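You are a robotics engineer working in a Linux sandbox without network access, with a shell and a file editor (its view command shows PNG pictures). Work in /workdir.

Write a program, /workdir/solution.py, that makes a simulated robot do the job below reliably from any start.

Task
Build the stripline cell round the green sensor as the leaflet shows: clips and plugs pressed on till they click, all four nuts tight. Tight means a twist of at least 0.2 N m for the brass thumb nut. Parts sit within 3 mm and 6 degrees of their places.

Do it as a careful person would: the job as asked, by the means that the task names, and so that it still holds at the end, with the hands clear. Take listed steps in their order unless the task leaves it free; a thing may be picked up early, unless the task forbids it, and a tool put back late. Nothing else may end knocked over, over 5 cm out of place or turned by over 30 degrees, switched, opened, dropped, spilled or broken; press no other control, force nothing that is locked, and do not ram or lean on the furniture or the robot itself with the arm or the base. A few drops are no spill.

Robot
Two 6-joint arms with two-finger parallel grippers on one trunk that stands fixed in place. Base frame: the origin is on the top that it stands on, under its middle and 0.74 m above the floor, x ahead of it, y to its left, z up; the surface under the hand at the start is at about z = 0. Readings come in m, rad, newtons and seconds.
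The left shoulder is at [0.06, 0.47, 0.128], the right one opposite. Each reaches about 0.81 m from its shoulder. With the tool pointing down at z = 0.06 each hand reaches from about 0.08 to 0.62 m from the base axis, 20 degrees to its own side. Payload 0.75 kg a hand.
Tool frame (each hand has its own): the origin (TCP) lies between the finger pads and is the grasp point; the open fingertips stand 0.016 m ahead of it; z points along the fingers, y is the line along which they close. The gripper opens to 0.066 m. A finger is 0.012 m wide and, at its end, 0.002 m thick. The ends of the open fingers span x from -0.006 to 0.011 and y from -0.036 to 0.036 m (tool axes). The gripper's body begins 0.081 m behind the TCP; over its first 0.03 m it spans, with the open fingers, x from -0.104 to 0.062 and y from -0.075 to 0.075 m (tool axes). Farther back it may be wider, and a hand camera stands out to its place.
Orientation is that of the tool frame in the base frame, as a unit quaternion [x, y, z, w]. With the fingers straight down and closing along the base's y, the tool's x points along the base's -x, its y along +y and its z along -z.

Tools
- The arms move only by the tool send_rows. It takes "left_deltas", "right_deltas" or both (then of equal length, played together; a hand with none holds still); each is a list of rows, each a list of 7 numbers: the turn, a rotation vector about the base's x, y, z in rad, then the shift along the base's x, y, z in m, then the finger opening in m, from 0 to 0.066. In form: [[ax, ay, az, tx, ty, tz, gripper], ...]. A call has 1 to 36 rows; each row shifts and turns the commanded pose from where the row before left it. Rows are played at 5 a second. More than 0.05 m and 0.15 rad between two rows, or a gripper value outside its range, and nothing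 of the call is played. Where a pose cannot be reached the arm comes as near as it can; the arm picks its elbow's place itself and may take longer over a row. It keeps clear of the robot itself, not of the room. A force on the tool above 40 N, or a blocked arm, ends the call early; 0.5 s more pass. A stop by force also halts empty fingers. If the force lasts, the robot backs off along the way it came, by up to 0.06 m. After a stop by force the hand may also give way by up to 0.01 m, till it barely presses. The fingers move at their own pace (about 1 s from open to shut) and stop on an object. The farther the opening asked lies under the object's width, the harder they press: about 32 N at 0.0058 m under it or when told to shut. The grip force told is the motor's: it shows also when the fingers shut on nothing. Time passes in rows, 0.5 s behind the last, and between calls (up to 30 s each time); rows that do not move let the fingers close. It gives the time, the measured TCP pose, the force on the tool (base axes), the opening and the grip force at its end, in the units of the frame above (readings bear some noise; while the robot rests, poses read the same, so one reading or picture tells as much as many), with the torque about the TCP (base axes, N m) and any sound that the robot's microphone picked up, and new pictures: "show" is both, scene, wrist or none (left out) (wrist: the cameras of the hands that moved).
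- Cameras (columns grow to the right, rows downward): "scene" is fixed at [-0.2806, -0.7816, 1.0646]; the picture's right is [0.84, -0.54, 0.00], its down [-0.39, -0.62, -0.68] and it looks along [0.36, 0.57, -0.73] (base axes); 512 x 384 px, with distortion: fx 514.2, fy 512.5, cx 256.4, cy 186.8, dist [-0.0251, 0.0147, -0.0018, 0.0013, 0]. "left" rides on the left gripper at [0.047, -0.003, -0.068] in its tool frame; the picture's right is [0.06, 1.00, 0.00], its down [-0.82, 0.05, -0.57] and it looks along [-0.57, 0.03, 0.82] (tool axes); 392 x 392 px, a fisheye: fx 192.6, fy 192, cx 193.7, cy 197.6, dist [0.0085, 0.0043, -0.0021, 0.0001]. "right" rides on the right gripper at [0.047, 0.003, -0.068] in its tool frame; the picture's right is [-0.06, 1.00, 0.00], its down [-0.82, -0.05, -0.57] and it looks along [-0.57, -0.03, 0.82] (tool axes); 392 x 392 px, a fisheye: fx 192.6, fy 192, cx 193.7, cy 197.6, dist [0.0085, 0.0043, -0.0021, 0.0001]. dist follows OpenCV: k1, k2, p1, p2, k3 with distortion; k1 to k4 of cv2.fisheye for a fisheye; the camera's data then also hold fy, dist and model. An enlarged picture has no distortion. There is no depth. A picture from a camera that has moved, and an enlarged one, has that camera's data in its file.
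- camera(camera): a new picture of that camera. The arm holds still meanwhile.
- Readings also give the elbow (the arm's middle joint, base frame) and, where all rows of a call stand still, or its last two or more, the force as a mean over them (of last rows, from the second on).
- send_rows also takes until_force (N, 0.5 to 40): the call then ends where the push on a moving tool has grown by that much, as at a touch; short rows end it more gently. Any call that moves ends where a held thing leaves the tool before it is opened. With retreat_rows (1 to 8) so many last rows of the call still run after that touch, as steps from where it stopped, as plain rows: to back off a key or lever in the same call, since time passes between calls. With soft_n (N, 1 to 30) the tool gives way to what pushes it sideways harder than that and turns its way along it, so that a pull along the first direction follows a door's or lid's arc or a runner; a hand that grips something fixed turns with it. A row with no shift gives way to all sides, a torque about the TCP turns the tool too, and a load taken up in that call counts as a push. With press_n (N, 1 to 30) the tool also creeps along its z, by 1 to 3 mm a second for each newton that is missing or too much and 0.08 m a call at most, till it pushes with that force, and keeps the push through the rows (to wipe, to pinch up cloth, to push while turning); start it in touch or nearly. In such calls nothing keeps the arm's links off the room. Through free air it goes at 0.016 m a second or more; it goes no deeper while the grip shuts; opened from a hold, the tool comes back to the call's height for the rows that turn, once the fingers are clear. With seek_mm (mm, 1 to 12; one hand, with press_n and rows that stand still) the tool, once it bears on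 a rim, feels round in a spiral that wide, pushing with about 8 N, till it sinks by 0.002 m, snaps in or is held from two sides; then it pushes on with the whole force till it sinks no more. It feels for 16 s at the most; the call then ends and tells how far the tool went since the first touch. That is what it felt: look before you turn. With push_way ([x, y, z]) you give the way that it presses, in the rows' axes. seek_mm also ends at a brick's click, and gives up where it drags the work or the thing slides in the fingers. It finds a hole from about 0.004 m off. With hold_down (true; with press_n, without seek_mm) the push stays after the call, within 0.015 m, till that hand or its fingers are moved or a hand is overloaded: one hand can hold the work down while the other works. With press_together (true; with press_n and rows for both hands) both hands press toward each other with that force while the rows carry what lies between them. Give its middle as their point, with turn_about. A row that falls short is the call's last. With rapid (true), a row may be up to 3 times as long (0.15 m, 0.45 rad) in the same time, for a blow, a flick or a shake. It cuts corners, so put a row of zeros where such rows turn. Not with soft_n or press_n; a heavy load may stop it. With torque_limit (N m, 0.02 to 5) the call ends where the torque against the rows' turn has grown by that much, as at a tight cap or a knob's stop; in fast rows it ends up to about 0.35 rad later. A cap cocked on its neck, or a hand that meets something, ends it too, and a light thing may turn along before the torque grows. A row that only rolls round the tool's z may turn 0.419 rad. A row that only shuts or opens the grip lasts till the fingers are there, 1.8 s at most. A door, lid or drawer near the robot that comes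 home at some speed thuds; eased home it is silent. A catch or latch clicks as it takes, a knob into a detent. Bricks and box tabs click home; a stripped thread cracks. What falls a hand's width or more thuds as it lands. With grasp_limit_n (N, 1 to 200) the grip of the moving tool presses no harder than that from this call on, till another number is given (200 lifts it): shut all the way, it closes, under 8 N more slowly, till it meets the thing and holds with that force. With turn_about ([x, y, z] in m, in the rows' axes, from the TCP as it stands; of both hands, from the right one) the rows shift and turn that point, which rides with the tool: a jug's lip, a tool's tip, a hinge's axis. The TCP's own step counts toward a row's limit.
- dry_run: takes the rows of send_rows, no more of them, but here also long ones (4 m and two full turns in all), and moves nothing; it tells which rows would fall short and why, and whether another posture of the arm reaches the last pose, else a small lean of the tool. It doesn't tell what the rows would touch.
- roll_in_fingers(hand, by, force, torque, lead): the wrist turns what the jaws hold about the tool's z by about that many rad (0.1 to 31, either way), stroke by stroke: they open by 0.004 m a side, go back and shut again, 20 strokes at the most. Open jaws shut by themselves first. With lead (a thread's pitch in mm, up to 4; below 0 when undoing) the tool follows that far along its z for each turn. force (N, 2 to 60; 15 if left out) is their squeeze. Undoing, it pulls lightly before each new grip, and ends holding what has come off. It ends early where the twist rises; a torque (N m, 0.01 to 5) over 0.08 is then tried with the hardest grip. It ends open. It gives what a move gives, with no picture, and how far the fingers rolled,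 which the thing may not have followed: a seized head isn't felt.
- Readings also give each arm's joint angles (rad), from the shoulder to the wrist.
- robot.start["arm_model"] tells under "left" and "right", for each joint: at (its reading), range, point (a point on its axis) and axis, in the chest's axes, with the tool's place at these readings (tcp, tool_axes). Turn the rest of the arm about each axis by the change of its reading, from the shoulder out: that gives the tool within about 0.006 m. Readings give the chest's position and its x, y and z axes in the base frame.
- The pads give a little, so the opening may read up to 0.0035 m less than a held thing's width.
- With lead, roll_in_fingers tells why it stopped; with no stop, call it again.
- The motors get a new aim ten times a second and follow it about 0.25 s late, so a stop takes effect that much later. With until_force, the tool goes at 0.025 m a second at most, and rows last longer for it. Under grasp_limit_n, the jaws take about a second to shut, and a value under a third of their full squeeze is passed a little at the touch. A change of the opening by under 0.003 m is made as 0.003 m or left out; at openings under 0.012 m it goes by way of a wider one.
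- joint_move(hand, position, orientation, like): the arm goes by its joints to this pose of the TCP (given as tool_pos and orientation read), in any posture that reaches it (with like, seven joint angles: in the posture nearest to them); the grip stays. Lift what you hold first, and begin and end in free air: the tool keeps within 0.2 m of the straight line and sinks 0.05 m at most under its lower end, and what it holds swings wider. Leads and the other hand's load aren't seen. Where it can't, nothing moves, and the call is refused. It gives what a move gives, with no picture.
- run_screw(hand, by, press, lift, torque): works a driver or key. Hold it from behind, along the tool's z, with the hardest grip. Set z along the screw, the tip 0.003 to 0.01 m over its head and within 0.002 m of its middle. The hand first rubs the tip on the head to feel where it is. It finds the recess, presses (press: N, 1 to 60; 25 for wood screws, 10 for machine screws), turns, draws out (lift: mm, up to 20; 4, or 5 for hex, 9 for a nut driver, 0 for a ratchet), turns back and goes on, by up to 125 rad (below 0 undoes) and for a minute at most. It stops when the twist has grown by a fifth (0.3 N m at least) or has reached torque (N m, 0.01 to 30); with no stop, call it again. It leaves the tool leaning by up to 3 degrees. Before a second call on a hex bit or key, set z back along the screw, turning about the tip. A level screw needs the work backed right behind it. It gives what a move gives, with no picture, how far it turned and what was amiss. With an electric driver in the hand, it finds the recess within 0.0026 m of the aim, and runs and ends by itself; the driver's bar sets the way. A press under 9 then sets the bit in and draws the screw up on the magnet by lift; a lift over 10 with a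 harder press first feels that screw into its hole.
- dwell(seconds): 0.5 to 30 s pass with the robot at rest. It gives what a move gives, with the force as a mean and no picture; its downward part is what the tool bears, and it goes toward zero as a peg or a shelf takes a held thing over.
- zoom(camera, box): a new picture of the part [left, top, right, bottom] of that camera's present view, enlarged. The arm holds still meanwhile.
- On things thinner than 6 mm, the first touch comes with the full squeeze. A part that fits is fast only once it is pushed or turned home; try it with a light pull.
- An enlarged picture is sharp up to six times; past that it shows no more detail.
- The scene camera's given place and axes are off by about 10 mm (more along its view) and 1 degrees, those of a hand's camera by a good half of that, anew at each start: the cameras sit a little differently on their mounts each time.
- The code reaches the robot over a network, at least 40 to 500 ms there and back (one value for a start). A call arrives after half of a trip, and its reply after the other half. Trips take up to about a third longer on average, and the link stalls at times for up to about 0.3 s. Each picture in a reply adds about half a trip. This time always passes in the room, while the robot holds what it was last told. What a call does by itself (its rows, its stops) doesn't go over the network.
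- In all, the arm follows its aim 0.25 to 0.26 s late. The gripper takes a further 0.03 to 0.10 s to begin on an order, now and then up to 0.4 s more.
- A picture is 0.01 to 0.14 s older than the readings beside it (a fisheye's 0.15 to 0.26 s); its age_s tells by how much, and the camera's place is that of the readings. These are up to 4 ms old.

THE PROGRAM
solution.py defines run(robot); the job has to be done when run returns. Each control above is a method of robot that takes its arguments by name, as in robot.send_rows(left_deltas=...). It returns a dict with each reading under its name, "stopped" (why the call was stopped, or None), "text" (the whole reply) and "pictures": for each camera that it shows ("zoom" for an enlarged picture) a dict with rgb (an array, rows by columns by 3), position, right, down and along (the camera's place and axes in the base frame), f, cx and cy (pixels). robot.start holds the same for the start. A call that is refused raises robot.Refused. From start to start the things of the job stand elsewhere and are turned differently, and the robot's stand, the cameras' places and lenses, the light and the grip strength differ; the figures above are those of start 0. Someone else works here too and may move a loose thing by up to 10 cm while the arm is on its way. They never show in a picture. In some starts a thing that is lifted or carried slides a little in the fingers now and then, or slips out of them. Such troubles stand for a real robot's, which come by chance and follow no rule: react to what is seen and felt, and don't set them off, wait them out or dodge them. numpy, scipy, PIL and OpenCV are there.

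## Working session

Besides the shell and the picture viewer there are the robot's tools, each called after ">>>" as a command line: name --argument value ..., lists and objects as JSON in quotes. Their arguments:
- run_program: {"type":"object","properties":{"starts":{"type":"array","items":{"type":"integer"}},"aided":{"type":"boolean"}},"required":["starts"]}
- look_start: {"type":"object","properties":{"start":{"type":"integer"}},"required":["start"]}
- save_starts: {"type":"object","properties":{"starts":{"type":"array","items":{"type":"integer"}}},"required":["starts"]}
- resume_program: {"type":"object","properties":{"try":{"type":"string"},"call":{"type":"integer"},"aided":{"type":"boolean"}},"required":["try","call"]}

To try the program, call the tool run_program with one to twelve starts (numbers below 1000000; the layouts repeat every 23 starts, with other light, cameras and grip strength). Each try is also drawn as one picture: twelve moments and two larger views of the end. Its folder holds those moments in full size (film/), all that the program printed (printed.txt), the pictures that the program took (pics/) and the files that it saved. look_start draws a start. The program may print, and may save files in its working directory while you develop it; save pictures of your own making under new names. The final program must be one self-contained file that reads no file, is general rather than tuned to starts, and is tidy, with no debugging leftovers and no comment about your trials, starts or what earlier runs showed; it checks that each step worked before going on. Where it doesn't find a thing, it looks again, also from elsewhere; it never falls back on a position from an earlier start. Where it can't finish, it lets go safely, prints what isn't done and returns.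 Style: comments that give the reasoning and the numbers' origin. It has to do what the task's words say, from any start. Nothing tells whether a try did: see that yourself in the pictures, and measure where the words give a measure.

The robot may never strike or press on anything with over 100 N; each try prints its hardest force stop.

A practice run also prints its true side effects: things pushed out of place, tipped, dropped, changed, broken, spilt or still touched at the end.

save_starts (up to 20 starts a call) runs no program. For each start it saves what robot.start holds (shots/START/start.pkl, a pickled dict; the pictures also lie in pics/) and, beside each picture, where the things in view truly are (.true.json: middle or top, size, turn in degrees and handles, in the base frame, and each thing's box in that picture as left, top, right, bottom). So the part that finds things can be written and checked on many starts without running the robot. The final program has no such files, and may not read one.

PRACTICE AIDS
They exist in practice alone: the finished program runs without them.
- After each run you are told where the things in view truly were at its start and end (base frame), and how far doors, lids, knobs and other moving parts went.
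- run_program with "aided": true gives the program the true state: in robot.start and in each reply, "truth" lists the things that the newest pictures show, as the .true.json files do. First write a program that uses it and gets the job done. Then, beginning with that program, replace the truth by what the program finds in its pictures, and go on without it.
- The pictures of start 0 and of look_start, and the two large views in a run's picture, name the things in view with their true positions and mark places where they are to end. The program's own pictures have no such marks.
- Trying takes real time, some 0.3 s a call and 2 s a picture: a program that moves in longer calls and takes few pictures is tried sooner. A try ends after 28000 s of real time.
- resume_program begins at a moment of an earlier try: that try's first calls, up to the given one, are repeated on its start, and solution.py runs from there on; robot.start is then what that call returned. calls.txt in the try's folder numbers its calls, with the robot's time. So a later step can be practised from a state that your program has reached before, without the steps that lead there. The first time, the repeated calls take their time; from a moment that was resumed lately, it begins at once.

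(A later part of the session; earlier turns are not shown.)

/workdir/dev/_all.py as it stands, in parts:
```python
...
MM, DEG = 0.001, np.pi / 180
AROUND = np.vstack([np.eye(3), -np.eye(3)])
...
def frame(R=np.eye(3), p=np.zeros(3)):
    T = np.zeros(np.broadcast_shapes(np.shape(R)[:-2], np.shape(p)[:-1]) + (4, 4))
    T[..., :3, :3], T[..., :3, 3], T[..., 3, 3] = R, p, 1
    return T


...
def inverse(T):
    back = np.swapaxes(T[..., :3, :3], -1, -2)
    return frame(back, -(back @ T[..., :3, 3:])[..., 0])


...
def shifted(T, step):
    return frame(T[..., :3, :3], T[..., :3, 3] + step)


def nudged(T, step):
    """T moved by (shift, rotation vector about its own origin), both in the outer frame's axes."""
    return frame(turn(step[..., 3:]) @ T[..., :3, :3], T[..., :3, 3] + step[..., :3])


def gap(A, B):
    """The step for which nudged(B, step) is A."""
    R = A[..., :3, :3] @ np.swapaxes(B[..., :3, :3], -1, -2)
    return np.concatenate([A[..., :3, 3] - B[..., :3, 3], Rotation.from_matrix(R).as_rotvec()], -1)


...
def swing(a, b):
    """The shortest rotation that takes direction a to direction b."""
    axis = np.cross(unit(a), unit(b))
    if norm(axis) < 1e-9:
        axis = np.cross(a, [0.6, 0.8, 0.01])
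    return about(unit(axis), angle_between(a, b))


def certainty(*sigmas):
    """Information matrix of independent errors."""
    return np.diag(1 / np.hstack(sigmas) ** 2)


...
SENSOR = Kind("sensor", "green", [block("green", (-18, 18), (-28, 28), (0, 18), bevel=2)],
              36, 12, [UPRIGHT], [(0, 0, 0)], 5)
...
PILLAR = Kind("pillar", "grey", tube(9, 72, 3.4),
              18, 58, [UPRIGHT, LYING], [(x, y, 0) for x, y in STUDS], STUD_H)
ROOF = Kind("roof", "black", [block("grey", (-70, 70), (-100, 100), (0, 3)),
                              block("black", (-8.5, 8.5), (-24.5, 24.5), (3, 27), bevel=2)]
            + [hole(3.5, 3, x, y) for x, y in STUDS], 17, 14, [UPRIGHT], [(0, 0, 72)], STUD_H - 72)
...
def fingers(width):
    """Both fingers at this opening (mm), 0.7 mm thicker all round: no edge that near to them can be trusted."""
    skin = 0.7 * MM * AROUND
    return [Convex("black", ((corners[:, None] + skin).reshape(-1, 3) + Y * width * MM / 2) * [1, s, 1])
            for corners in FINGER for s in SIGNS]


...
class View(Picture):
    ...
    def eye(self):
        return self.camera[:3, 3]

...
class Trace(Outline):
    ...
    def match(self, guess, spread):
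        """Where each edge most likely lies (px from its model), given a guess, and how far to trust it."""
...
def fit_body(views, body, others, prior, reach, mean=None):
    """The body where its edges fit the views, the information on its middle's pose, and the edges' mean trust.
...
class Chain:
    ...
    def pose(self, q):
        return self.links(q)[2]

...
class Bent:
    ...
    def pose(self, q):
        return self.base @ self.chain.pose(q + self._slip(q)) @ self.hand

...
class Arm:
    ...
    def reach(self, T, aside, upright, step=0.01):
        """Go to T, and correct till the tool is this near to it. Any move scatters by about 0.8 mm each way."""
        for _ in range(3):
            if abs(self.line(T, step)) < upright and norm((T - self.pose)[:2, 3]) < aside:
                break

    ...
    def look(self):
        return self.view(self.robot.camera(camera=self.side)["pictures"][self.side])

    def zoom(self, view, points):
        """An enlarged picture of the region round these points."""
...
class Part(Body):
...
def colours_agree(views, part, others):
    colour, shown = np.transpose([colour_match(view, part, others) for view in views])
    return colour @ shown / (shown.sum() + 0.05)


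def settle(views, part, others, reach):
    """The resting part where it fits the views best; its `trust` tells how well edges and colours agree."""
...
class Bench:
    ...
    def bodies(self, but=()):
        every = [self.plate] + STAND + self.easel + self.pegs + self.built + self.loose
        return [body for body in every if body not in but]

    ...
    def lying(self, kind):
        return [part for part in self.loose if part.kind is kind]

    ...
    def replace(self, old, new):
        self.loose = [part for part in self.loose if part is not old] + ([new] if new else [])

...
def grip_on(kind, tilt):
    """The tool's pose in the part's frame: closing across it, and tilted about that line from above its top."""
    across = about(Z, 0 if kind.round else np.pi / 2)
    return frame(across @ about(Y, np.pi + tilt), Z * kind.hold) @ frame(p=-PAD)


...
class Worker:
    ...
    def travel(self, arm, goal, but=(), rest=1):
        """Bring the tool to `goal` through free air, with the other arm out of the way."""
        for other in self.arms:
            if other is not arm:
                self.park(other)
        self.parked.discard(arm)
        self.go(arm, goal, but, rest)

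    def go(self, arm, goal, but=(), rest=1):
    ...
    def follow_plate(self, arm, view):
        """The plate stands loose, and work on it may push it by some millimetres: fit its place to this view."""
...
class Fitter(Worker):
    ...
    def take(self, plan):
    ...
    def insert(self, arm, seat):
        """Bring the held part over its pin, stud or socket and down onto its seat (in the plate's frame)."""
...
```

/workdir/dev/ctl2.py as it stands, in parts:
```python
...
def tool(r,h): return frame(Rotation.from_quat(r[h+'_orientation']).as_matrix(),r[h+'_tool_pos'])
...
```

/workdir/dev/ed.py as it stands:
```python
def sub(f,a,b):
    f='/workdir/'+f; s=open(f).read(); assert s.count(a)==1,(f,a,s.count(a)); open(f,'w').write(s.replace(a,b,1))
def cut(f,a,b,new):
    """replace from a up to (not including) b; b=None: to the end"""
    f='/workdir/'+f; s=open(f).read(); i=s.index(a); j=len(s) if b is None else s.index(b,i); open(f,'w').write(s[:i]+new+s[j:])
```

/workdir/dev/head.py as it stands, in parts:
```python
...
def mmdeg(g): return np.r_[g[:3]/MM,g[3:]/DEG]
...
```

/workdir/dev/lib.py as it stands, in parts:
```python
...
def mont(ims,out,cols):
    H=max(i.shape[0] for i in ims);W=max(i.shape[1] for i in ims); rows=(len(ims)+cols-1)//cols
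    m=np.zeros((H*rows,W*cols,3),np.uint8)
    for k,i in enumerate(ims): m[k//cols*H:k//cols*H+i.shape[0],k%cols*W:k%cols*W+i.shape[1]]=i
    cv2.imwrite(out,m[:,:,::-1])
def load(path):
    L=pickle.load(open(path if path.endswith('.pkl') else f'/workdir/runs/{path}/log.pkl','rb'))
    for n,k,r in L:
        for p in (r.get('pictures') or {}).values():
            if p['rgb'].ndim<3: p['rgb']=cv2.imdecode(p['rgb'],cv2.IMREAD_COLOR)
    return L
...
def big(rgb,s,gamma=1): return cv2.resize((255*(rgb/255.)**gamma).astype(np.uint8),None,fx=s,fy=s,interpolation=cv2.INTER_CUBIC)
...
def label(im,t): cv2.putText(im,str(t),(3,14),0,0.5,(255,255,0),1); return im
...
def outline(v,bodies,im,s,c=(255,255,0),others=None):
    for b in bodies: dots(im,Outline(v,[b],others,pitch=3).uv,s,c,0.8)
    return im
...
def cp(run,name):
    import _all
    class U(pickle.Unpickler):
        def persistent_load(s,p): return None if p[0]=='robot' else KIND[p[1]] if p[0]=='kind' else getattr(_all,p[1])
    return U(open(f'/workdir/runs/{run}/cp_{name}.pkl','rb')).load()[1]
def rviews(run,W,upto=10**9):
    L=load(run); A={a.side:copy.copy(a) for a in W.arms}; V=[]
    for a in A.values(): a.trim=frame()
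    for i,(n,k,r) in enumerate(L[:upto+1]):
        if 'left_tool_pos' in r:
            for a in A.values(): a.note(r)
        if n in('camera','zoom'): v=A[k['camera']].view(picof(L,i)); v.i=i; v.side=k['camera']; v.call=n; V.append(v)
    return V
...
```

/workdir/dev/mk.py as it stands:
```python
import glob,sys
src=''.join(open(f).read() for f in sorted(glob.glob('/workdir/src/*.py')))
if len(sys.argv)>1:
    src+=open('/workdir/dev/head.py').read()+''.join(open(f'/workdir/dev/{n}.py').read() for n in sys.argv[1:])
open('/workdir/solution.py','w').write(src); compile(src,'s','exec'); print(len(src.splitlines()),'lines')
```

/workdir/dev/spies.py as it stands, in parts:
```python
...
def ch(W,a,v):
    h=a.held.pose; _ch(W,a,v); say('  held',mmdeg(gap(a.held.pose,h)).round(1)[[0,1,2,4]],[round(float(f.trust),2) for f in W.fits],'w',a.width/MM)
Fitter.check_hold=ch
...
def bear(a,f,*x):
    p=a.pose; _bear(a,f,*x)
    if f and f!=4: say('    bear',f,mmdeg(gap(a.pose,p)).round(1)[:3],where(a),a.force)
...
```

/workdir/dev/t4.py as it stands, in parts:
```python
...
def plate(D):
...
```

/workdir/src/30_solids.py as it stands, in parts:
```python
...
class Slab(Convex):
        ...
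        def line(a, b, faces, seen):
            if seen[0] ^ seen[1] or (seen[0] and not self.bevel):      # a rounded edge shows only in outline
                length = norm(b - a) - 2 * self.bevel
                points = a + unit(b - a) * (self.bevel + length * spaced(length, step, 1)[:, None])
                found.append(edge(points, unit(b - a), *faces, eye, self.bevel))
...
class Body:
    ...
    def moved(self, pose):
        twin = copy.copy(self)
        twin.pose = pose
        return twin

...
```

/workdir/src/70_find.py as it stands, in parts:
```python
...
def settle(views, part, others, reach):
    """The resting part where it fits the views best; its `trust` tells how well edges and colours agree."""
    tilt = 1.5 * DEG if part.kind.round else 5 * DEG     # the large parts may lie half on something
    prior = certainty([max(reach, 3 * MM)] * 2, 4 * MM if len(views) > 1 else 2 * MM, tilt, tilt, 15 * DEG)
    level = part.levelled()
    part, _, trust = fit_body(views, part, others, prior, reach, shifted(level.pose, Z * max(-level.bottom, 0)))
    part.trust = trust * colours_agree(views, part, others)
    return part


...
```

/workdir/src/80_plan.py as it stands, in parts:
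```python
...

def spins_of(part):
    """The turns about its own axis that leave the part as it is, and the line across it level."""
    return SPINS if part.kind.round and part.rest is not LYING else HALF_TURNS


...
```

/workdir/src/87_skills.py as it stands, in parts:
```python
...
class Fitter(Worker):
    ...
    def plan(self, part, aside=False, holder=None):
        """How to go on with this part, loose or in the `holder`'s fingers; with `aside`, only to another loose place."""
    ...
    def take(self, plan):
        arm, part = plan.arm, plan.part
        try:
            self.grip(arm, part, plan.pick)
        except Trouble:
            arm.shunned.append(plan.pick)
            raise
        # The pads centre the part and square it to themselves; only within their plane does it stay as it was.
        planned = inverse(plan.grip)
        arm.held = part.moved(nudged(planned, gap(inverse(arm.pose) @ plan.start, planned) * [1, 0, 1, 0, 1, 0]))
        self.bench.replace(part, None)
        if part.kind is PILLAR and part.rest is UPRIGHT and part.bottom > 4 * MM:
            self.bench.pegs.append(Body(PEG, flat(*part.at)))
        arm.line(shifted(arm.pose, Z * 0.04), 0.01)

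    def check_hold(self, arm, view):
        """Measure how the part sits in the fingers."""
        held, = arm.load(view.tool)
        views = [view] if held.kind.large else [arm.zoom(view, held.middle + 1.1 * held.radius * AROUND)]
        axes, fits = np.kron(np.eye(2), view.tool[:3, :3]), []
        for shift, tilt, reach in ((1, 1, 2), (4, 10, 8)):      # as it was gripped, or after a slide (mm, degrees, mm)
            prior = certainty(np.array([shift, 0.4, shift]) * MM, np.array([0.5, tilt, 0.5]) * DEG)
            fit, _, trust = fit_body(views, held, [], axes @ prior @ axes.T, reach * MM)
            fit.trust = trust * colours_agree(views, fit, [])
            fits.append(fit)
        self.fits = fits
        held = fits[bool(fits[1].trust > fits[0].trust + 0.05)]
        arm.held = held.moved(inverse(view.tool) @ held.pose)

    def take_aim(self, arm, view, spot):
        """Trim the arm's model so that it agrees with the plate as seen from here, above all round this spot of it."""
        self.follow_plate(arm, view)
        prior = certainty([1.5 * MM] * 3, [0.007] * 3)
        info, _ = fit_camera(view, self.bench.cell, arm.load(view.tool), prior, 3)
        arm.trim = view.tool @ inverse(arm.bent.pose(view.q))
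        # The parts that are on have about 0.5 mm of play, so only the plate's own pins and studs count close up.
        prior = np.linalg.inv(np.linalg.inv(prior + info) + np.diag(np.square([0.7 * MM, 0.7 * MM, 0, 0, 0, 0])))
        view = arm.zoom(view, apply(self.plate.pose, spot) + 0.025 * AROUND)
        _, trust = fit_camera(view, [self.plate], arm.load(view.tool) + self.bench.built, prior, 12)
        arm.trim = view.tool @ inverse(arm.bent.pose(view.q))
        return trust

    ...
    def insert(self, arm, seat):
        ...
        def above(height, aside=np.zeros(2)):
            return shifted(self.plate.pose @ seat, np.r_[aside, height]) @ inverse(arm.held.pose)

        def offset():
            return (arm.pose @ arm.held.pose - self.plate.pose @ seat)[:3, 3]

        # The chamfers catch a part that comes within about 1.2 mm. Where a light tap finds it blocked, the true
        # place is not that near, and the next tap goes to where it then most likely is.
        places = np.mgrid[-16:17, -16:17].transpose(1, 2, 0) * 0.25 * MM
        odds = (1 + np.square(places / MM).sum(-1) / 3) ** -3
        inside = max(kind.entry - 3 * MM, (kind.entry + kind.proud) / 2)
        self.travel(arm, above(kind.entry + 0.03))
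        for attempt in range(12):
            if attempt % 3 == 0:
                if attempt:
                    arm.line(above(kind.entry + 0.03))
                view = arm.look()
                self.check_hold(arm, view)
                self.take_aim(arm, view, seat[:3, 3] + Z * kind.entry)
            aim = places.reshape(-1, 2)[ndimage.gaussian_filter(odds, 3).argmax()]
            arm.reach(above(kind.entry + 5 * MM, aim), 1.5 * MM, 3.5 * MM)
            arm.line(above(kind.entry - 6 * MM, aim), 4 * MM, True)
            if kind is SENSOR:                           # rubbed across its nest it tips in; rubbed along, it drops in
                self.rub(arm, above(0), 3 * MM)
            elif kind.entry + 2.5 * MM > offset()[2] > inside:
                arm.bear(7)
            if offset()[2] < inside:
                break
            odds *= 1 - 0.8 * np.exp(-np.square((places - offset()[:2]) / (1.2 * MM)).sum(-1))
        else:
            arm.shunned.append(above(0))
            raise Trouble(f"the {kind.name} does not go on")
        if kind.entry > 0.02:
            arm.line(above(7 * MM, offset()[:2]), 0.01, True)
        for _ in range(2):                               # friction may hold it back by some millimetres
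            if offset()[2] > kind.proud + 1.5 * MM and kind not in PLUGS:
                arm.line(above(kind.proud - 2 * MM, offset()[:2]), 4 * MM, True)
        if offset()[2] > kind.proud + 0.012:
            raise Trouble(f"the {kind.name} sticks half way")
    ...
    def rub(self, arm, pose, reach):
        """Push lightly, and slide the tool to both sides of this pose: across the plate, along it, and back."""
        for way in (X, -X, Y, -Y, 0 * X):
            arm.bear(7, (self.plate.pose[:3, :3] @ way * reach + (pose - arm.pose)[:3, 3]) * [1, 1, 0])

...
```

```bash
cd /workdir && cat > dev/t41.py <<'EOF'
import sys; sys.path.insert(0,'dev')
from lib import *
W=cp('042_start0','pillar2'); V={v.i:v for v in rviews('042_start0',W)}
arm=W.arms[0]; nominal=inverse(grip_on(PILLAR,10*DEG)); print(gap(arm.held.pose,nominal)[:3]/MM, arm.held.pose[:3,2])
ims=[]
for tilt in (10,-10):
    n=inverse(grip_on(PILLAR,tilt*DEG))
    if n[:3,2]@arm.held.pose[:3,2]>0.98: nominal=n
for i in (251,264,281,297,312,370):
    v=V[i]; held=Part(PILLAR,v.tool@nominal)
    axes=np.kron(np.eye(2),v.tool[:3,:3])
    prior=certainty(np.array([2,0.4,2])*MM,np.array([0.5,4,0.5])*DEG)
    fit,info,trust=fit_body([v],held,[],axes@prior@axes.T,4*MM)
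    g=gap(inverse(v.tool)@fit.pose,nominal); print(i,np.r_[g[:3]/MM,g[3:]/DEG].round(1),round(trust,2),round(colours_agree([v],fit,[]),2))
    im=big(v.rgb,1); outline(v,[fit],im,1); ims.append(label(im,i))
print(ims[0].shape); mont(ims,'tmp/m.png',3)
EOF
python dev/t41.py
```

```text
[14.8393 -4.5701 -2.3884] [-0.099   0.0702 -0.9926]
251 [ 2.3  0.5 -1.3 -0.2  1.9  0. ] 0.51 0.81
264 [-2.7 -1.7  0.2  1.6 -1.5 -0.2] 0.46 0.81
281 [-1.  -3.5 -1.9  3.1 -1.7 -0.4] 0.46 0.8
297 [ 1.1  1.2 -2.6 -0.6  0.3  0.1] 0.4 0.8
312 [-6.  -0.1 -1.4  0.5 -5.4 -0.1] 0.39 0.83
370 [-5.1  0.1 -2.6  0.3 -4.4 -0. ] 0.63 0.88
(392, 392, 3)
```

```bash
cd /workdir && sed -i 's/im=big(v.rgb,1); outline(v,\[fit\],im,1)/im=big(v.rgb,2); outline(v,[fit],im,2); im=im[220:,230:560]/; s/mont(ims,.tmp\/m.png.,3)/mont(ims,"tmp\/m.png",6)/' dev/t41.py && python dev/t41.py >/dev/null
```

```text
(no output)
```

View /workdir/tmp/m.png

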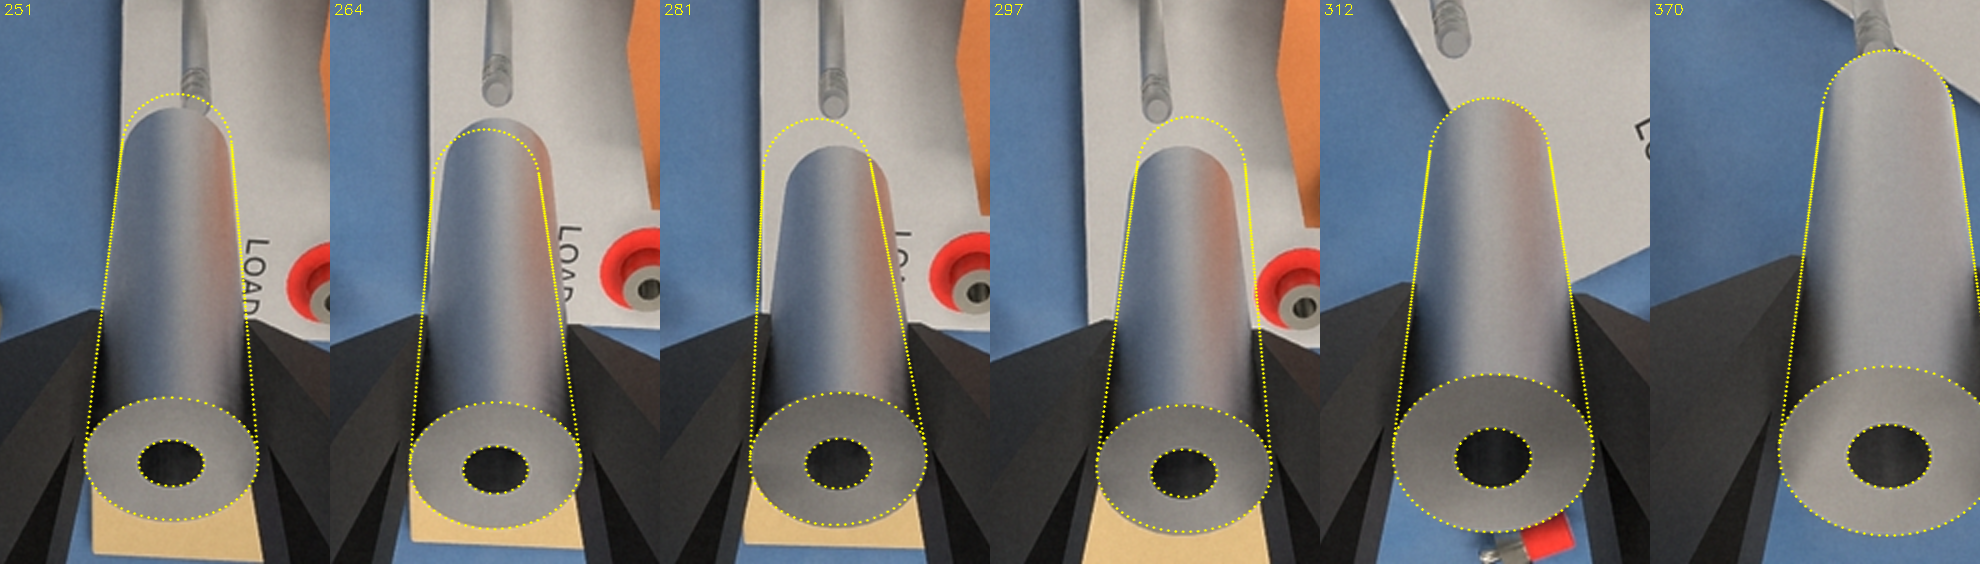

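```bash
cd /workdir && python - <<'EOF'
import sys; sys.path.insert(0,'dev')
from lib import *
np.set_printoptions(precision=1)
L=load('042_start0')
for i in range(399,406):
    n,k,r=L[i]
    if 'left_tool_pos' not in r: continue
    rows=np.array(k.get('left_deltas',[[0]*7]))
    R=Rotation.from_quat(r['left_orientation']).as_matrix()
    print(i,len(rows),'cmd',rows[:,3:6].sum(0)/MM,rows[:,:3].sum(0)/DEG,'pos',np.array(r['left_tool_pos'])/MM,'z',R[:,2]/DEG,np.round(r['left_joint angles'],2).tolist(),[x for x in r['text'].split('\n') if not x.startswith(('left','right','chest','t:','stops so far'))])
EOF
```

```text
399 4 cmd [  4.1   1.7 -17.8] [-0.7 -0.4  0.7] pos [238.5 -71.7 173.8] z [ -7.1 -20.  -53.2] [1.16, 0.58, 0.0, 0.95, 0.26, 1.34, -0.68] []
400 2 cmd [ 1.7 -1.1  5.3] [-0.7 -0.2 -0.1] pos [240.3 -70.8 174.3] z [ -7.1 -20.  -53.2] [1.16, 0.58, 0.0, 0.95, 0.26, 1.34, -0.68] []
401 4 cmd [ -4.4  -1.2 -14.3] [ 0.3  0.1 -0.5] pos [241.  -71.8 165.4] z [ -6.9 -20.4 -53.1] [1.16, 0.58, 0.0, 0.98, 0.26, 1.3, -0.69] []
402 9 cmd [  2.4  -3.6 -88.9] [1.3 0.5 0.4] pos [239.1 -79.1  98.4] z [ -6.6 -21.7 -52.6] [1.17, 0.61, 0.0, 1.16, 0.29, 1.08, -0.75] []
403 6 cmd [ -0.4 -10.7  -3.9] [-0.5 -0.3  0.3] pos [239.2 -80.2  82.2] z [ -6.6 -20.3 -53.2] [1.17, 0.64, 0.0, 1.14, 0.28, 1.08, -0.73] []
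404 2 cmd [1.4 2.2 6.1] [-0.4 -0.2  0.3] pos [239.  -79.7  82.6] z [ -6.9 -20.  -53.2] [1.17, 0.64, 0.0, 1.14, 0.28, 1.09, -0.73] []
405 1 cmd [0. 0. 0.] [0. 0. 0.] pos [239.9 -81.   83. ] z [ -6.5 -20.4 -53.1] [1.17, 0.64, 0.0, 1.14, 0.28, 1.08, -0.73] []
```

```bash
cd /workdir && python - <<'EOF'
import sys; sys.path.insert(0,'dev')
from lib import *
W=cp('042_start0','pillar3'); V={v.i:v for v in rviews('042_start0',W)}
ims=[]
for i in (386,387,396,397,398,407,408):
    if i in V: ims.append(label(V[i].rgb.copy(),i))
for tilt in (20,-20):
    n=inverse(grip_on(PILLAR,tilt*DEG)); v=V[397]
    ims.append(label(outline(v,[Part(PILLAR,v.tool@n)],v.rgb.copy(),1),tilt))
mont(ims,'tmp/m.png',5)
EOF
```

```text
(no output)
```

View /workdir/tmp/m.png

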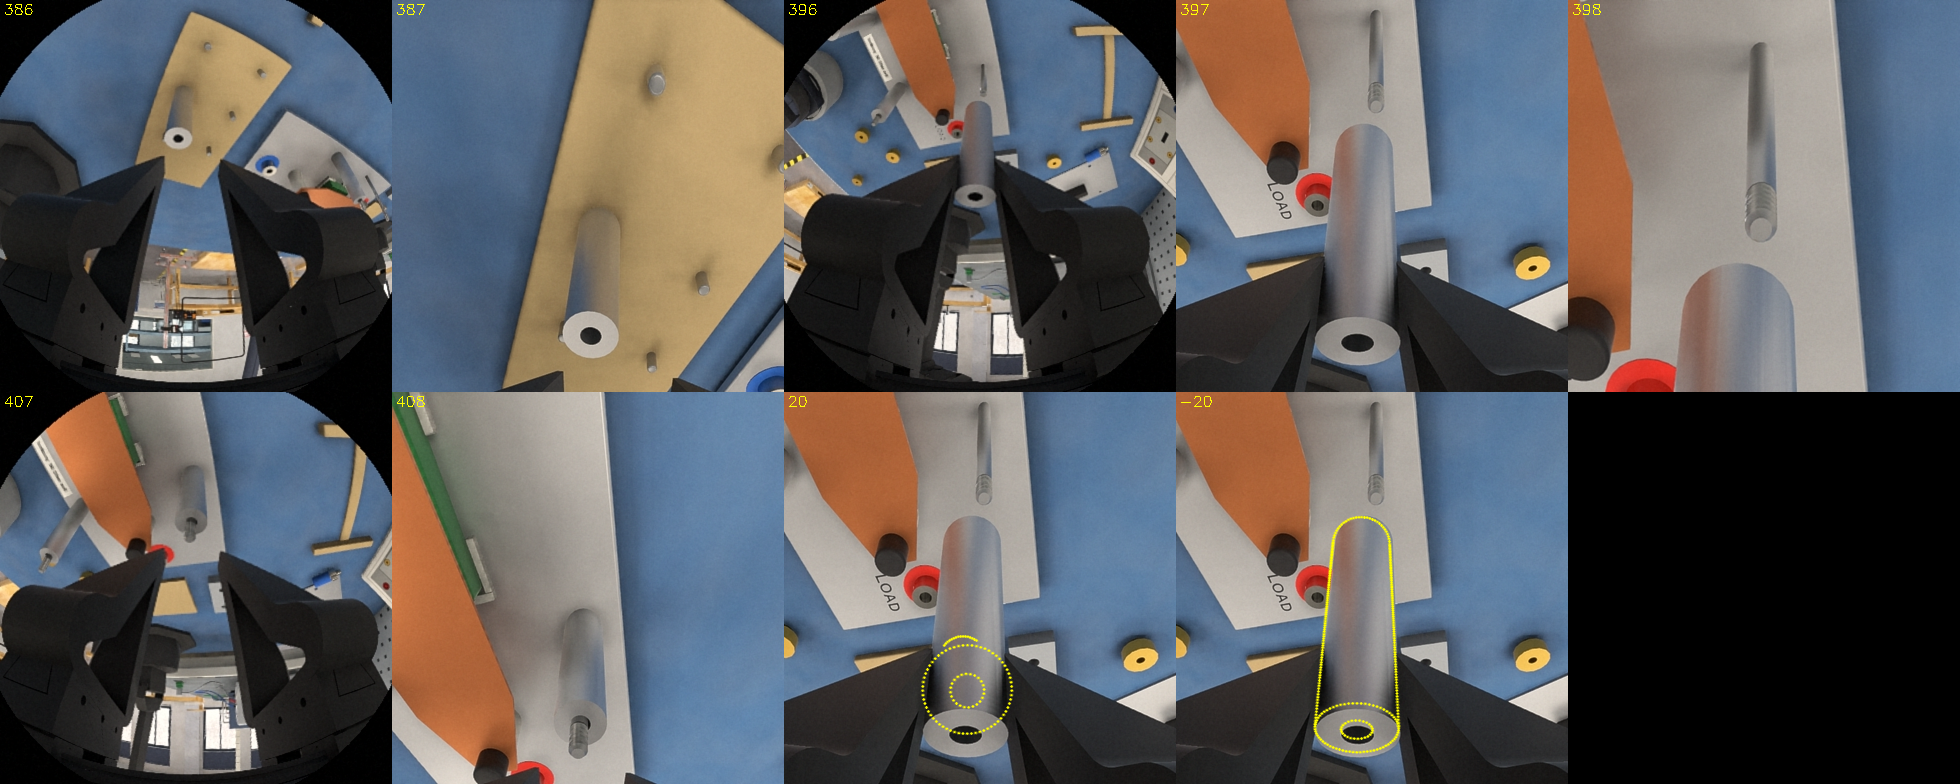

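```bash
cd /workdir && grep -h "held" runs/042_start0/printed.txt | head -8 | cut -c1-80; grep -h "held" runs/042_start5/printed.txt | head -6| cut -c1-80; cat > dev/t42.py <<'EOF'
import sys; sys.path.insert(0,'dev')
from lib import *
ims=[]
for run,calls in (('042_start0',(46,68)),('042_start5',(46,67))):
    W=cp(run,'sensor0'); V={v.i:v for v in rviews(run,W,70)}
    p=W.bench.lying(SENSOR)[0]
    for c in calls:
        v=V[c]
        if c>50: p=Part(SENSOR,W.plate.pose)
        s=settle([v],p,W.bench.bodies(W.bench.lying(SENSOR)),4*MM); print(s.middle/MM,s.pose[:3,2]/DEG,s.trust)
        ims.append(outline(v,[s],big(v.rgb,1.3),1.3))
mont(ims,'tmp/m.png',4)
EOF
python dev/t42.py
```

```text
[55]   held [ 1.4  0.4 -1.7  4.2] [0.65, 0.65] w 35.0
[79]   held [-0.2  0.4 -0.3 -0. ] [0.45, 0.45] w 18.2
[102]   held [-0.9  0.2  0.3  0.1] [0.55, 0.55] w 18.9
[123]   held [2.1 0.  0.4 0.4] [0.74, 0.74] w 17.5
[138]   held [-0.5 -0.1  1.2 -0.9] [0.77, 0.77] w 47.3
[156]   held [-0.   0.3 -1.5  1.1] [0.71, 0.71] w 14.3
[177]   held [ 0.2  0.3 -1.6  0.1] [0.68, 0.68] w 15.0
[200]   held [-2.1  0.8  0.8 -1. ] [0.36, 0.26] w 16.4
[53]   held [ 0.8  0.1 -0.5  0. ] [0.67, 0.67] w 34.8
[81]   held [-0.7 -0.  -0.3 -0. ] [0.49, 0.49] w 18.6
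[102]   held [-0.5  0.1 -0.1  0.4] [0.61, 0.61] w 18.9
[124]   held [-0.2 -0.1  0.8 -0.4] [0.77, 0.77] w 47.3
[142]   held [-0.   0.3 -1.   0.7] [0.73, 0.74] w 14.6
[162]   held [ 0.6  0.3 -1.9 -0.2] [0.72, 0.72] w 14.6
[ 303.6415 -396.8026    9.1591] [-5.4497  0.1921 57.0357] 0.6923748520924882
[185.6506 -17.6601  22.6937] [ 1.0799 -1.7226 57.2597] 0.6227145671446837
[ 373.8379 -428.7485   10.027 ] [-0.2956 -0.0716 57.295 ] 0.7378242412673209
[287.8303 -20.8729  23.1271] [-1.8161  8.2824 56.6649] 0.5804648118231976
```

View /workdir/tmp/m.png

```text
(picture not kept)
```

```bash
cd /workdir && cat > tmp/e.py <<'EOF'
import sys; sys.path.insert(0,'dev')
from ed import *
sub('src/70_find.py',"tilt = 1.5 * DEG if part.kind.round else 5 * DEG     # the large parts may lie half on something","tilt = 5 * DEG if part.kind.large else 1.5 * DEG     # the large parts may lie half on something")
f='src/87_skills.py'
sub(f,'''        # The pads centre the part and square it to themselves; only within their plane does it stay as it was.
        planned = inverse(plan.grip)
        arm.held = part.moved(nudged(planned, gap(inverse(arm.pose) @ plan.start, planned) * [1, 0, 1, 0, 1, 0]))
''','''        arm.held = part.moved(squared(inverse(arm.pose) @ plan.start))
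''')
sub('src/80_plan.py','''def spins_of(part):''','''def squared(hold):
    """The pads centre a part and square it to themselves; only within their plane is its pose in the tool free."""
    return frame(swing(hold[:3, :3] @ np.round(hold[1, :3]), Y) @ hold[:3, :3], hold[:3, 3] * [1, 0, 1])


def spins_of(part):''')
cut(f,'    def check_hold(','    def take_aim','''    def check_hold(self, arm, view):
        """Measure how the part sits in the fingers."""
        def fit(part, shift, tilt, across, reach):      # how far it may be off (mm, degrees, both, mm)
            prior = certainty(np.array([shift, across, shift]) * MM, np.array([across, tilt, across]) * DEG)
            part, _, trust = fit_body(views, part, behind, axes @ prior @ axes.T, reach * MM)
            part.trust = trust * colours_agree(views, part, [])
            return part

        held = arm.held.moved(view.tool @ squared(arm.held.pose))
        views = [view] if held.kind.large else [arm.zoom(view, held.middle + 1.1 * held.radius * AROUND)]
        axes, behind = np.kron(np.eye(2), view.tool[:3, :3]), self.bench.bodies()
        # It is as it was, or it has slid. Edges behind a small part must not draw it aside, where it can't go.
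        across = 0.5 if held.kind.large else 0.02
        fits = [fit(held, 1, 1, across, 2), fit(held, 4, 10, across, 8)]
        self.fits = fits
        held = fit(fits[bool(fits[1].trust > fits[0].trust + 0.02)], 1, 1, 0.4, 0.7)
        arm.held = held.moved(inverse(view.tool) @ held.pose)

''')
cut(f,'    def take_aim(','        prior = certainty([1.5','''    def take_aim(self, arm, pose, spot):
        """Go to this pose, and trim the arm's model till it agrees with the plate, above all round this spot of it."""
        hides = arm.held.kind is ROOF                    # from 0.16 m aside, the camera sees past it
        self.travel(arm, shifted(pose, self.plate.pose[:3, 0] * 0.16 * hides))
        view = arm.look()
        self.check_hold(arm, view)
        self.follow_plate(arm, view)
        if hides:
            return self.travel(arm, pose)
''')
cut(f,'''        self.travel(arm, above(kind.entry + 0.03))
        for attempt''','            if offset()[2] < inside:','''        for attempt in range(12):
            if attempt % 3 == 0 or not kind.large:       # a small part that is blocked turns in the fingers
                self.take_aim(arm, above(kind.entry + 0.03), seat[:3, 3] + Z * kind.entry)
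            aim = places.reshape(-1, 2)[ndimage.gaussian_filter(odds, 3).argmax()]
            arm.reach(above(kind.entry + 5 * MM, aim), 1.5 * MM, 3.5 * MM)
            arm.line(above(kind.entry - 2.5 * MM, aim), 4 * MM, True)
            if kind is SENSOR:                           # rubbed across its nest it tips in; rubbed along, it drops in
                self.rub(arm, above(0), 3 * MM)
                if offset()[2] > 1.2 * MM:
                    self.rub(arm, above(0), 4 * MM)
            for _ in range(2):
                if offset()[2] > inside:
                    arm.bear(7)
''')
sub(f,'''            odds *= 1 - 0.8 * np.exp(-np.square((places - offset()[:2]) / (1.2 * MM)).sum(-1))
''','''            odds *= 1 - 0.8 * np.exp(-np.square((places - offset()[:2]) / (1.2 * MM)).sum(-1))
            arm.line(above(kind.entry + 0.012, aim))
''')
sub('dev/spies.py',"mmdeg(gap(a.held.pose,h)).round(1)[[0,1,2,4]],[round(float(f.trust),2) for f in W.fits]","mmdeg(gap(a.held.pose,h)).round(1)[[0,1,2,4]],[round(float(f.trust),2) for f in W.fits+[a.held]]")
EOF
python tmp/e.py; grep -n "def moved" -A6 src/30_solids.py; cat > dev/t41.py <<'EOF'
import sys; sys.path.insert(0,'dev')
from lib import *
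W=cp('042_start0','pillar2'); V={v.i:v for v in rviews('042_start0',W)}
arm=W.arms[0]; ims=[]
arm.held=Part(PILLAR,inverse(grip_on(PILLAR,-10*DEG))); nominal=arm.held.pose
for i in (251,264,281,297,312,326,339,356,370,397):
    v=V[i]; arm.zoom=lambda *a:v
    if i==397: arm.held=Part(PILLAR,inverse(grip_on(PILLAR,-20*DEG))); nominal=arm.held.pose
    W.check_hold(arm,v); fit=arm.load(v.tool)[0]
    g=gap(arm.held.pose,nominal); print(i,np.r_[g[:3]/MM,g[3:]/DEG].round(1),[round(f.trust,2) for f in W.fits+[arm.held]])
    im=big(v.rgb,1); outline(v,[fit],im,1); ims.append(label(im[110:,115:280].copy(),i))
mont(ims,'tmp/m.png',10)
EOF
python dev/t41.py
```

```text
155:    def moved(self, pose):
156-        twin = copy.copy(self)
157-        twin.pose = pose
158-        return twin
159-
160-    def edges(self, eye, step):
161-        """Edge samples in the outer frame: points, tangents, outward directions, and the sharp edges' points."""
251 [ 0.1  0.3 -0.8 -0.1  0.3  0. ] [np.float64(0.57), np.float64(0.56), np.float64(0.6)]
264 [-0.6  0.1 -0.5  0.2 -0.1 -0. ] [np.float64(0.57), np.float64(0.57), np.float64(0.59)]
281 [-5.4  0.   0.1  0.3 -4.5 -0. ] [np.float64(0.55), np.float64(0.55), np.float64(0.6)]
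297 [-3.9 -0.1 -0.6  0.5 -3.1 -0.1] [np.float64(0.55), np.float64(0.55), np.float64(0.62)]
312 [-5.9 -0.2 -1.5  0.5 -5.3 -0.1] [np.float64(0.43), np.float64(0.43), np.float64(0.52)]
326 [-5.4  0.2 -2.2  0.  -4.8 -0. ] [np.float64(0.52), np.float64(0.52), np.float64(0.55)]
339 [-4.4 -0.4 -2.4  0.7 -3.8 -0.1] [np.float64(0.4), np.float64(0.4), np.float64(0.56)]
356 [-4.8 -0.2 -2.5  0.5 -4.1 -0.1] [np.float64(0.45), np.float64(0.45), np.float64(0.54)]
370 [-5.1  0.  -2.6  0.3 -4.4 -0. ] [np.float64(0.52), np.float64(0.52), np.float64(0.58)]
397 [ 0.7  0.8 -2.4 -0.4  0.5  0.2] [np.float64(0.45), np.float64(0.45), np.float64(0.63)]
```

View /workdir/tmp/m.png

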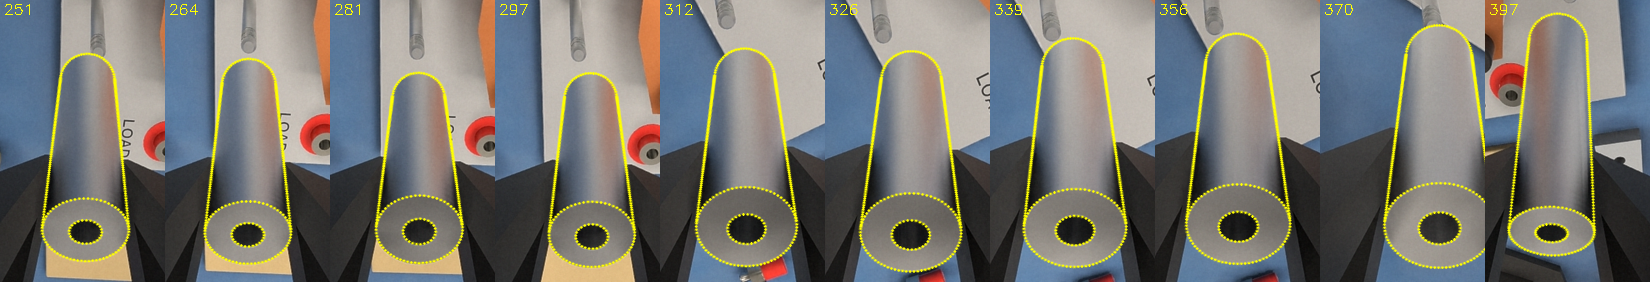

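```bash
cd /workdir && cat > dev/brief.py <<'EOF'
# python dev/brief.py RUN... : one line per fit, plus troubles
import sys,re
for run in sys.argv[1:]:
    print('==',run); line=''
    for l in open(f'/workdir/runs/{run}/printed.txt'):
        l=l.rstrip(); m=re.match(r'\[(\d+)\]\s+(\w+)(.*)',l)
        if not m: print(line); line=''; print('!!',l[:200]); continue
        n,w,r=m.groups(); a=r.split()
        if w=='CP':
            if line: print(line)
            line=f'{n} {a[0]} {a[1]}s/{a[2]}:'
        elif w=='take': line+=f' take({re.sub(r"^.* ([lr]) (direct|to)",r"\1 \2",r.split(" [0.")[0] if "direct" in r else r).replace("direct ","")})'
        elif w=='held':
            v=[float(x) for x in re.findall(r'-?\d+\.?\d*',r)]
            line+=' h' if max(map(abs,v[:3]))<3 and abs(v[3])<4 and v[6]>0.45 else f' H{v[:4]}{v[6]}'
        elif w=='plate':
            v=[float(x) for x in re.findall(r'-?\d+\.?\d*',r)]
            if max(map(abs,v[:2]))>3 or max(v[3:6])<0.55 or (len(v)>12 and v[12]<0.5): line+=f' P{v[:3]}{max(v[3:6])}/{v[12:]}'
        elif w=='seen':
            if 'NONE' in r: line+=' seenNONE'; continue
            v=[float(x) for x in re.findall(r'-?\d+\.?\d*',r)]
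            line+=f' s{v[5]:.2f}'[:1]+f's{v[5]:.2f}'.replace('0.','.')+(f'{v[:3]}' if max(map(abs,v[:3]))>5 else '')
        elif w=='at':
            v=[float(x) for x in re.findall(r'-?\d+\.?\d*',r)]; line+=f' {v[2]:.0f}'+(f'({v[0]:.0f},{v[1]:.0f})' if max(map(abs,v[:2]))>2.5 else '')
        elif w=='bear': line+='b' if a[0]=='7' else f' B{a[0]}'
        elif w=='heard': line+=' <'+r[2:30]+'>'
        elif w=='TROUBLE': pass
        else: line+=f'\n   [{n}] {w}{r[:260]}\n'
    print(line)
EOF
sed -i 's/{re.sub(r"^.\* (\[lr\]) (direct|to)",r"\\1 \\2",r.split(" \[0.")\[0\] if "direct" in r else r).replace("direct ","")}/{tk(r)}/' dev/brief.py; sed -i '2a def tk(r):\n    m=re.search(r" ([lr]) (direct|to \\[.*?\\]) (\\S+) (\\d+) (\\d+)",r); return f"{m[1]} {m[2].replace(chr(100)+chr(105)+chr(114)+chr(101)+chr(99)+chr(116),str())}{float(m[3]):.1f} {m[4]}/{m[5]}"' dev/brief.py
sed -i 's/ and v\[6\]>0.45 else/ and v[6]>0.45 else/' dev/brief.py; python dev/brief.py 042_start5 | head -8; python dev/mk.py spies noscrew
```

```text
== 042_start5

   [43] missing [] weak [('pillar', 0.44), ('pillar', 0.39)]

43 sensor0 87s/105: s.74 take(r 0.4 0/0) h 1bbbbb s.65
67 insulator0 156s/151: s.77 take(l 0.3 0/0) h 38 7 1 s.66
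91 insulator1 191s/178: s.76 take(l 1.3 20/20) h 48(2,-3) 39 8 2 2 s.70
115 strip0 226s/209: s.79 take(l 0.7 1/0) h P[-0.9, 0.3, 0.1]0.8/[0.0] 4 2 2 s.77
2375 lines
```

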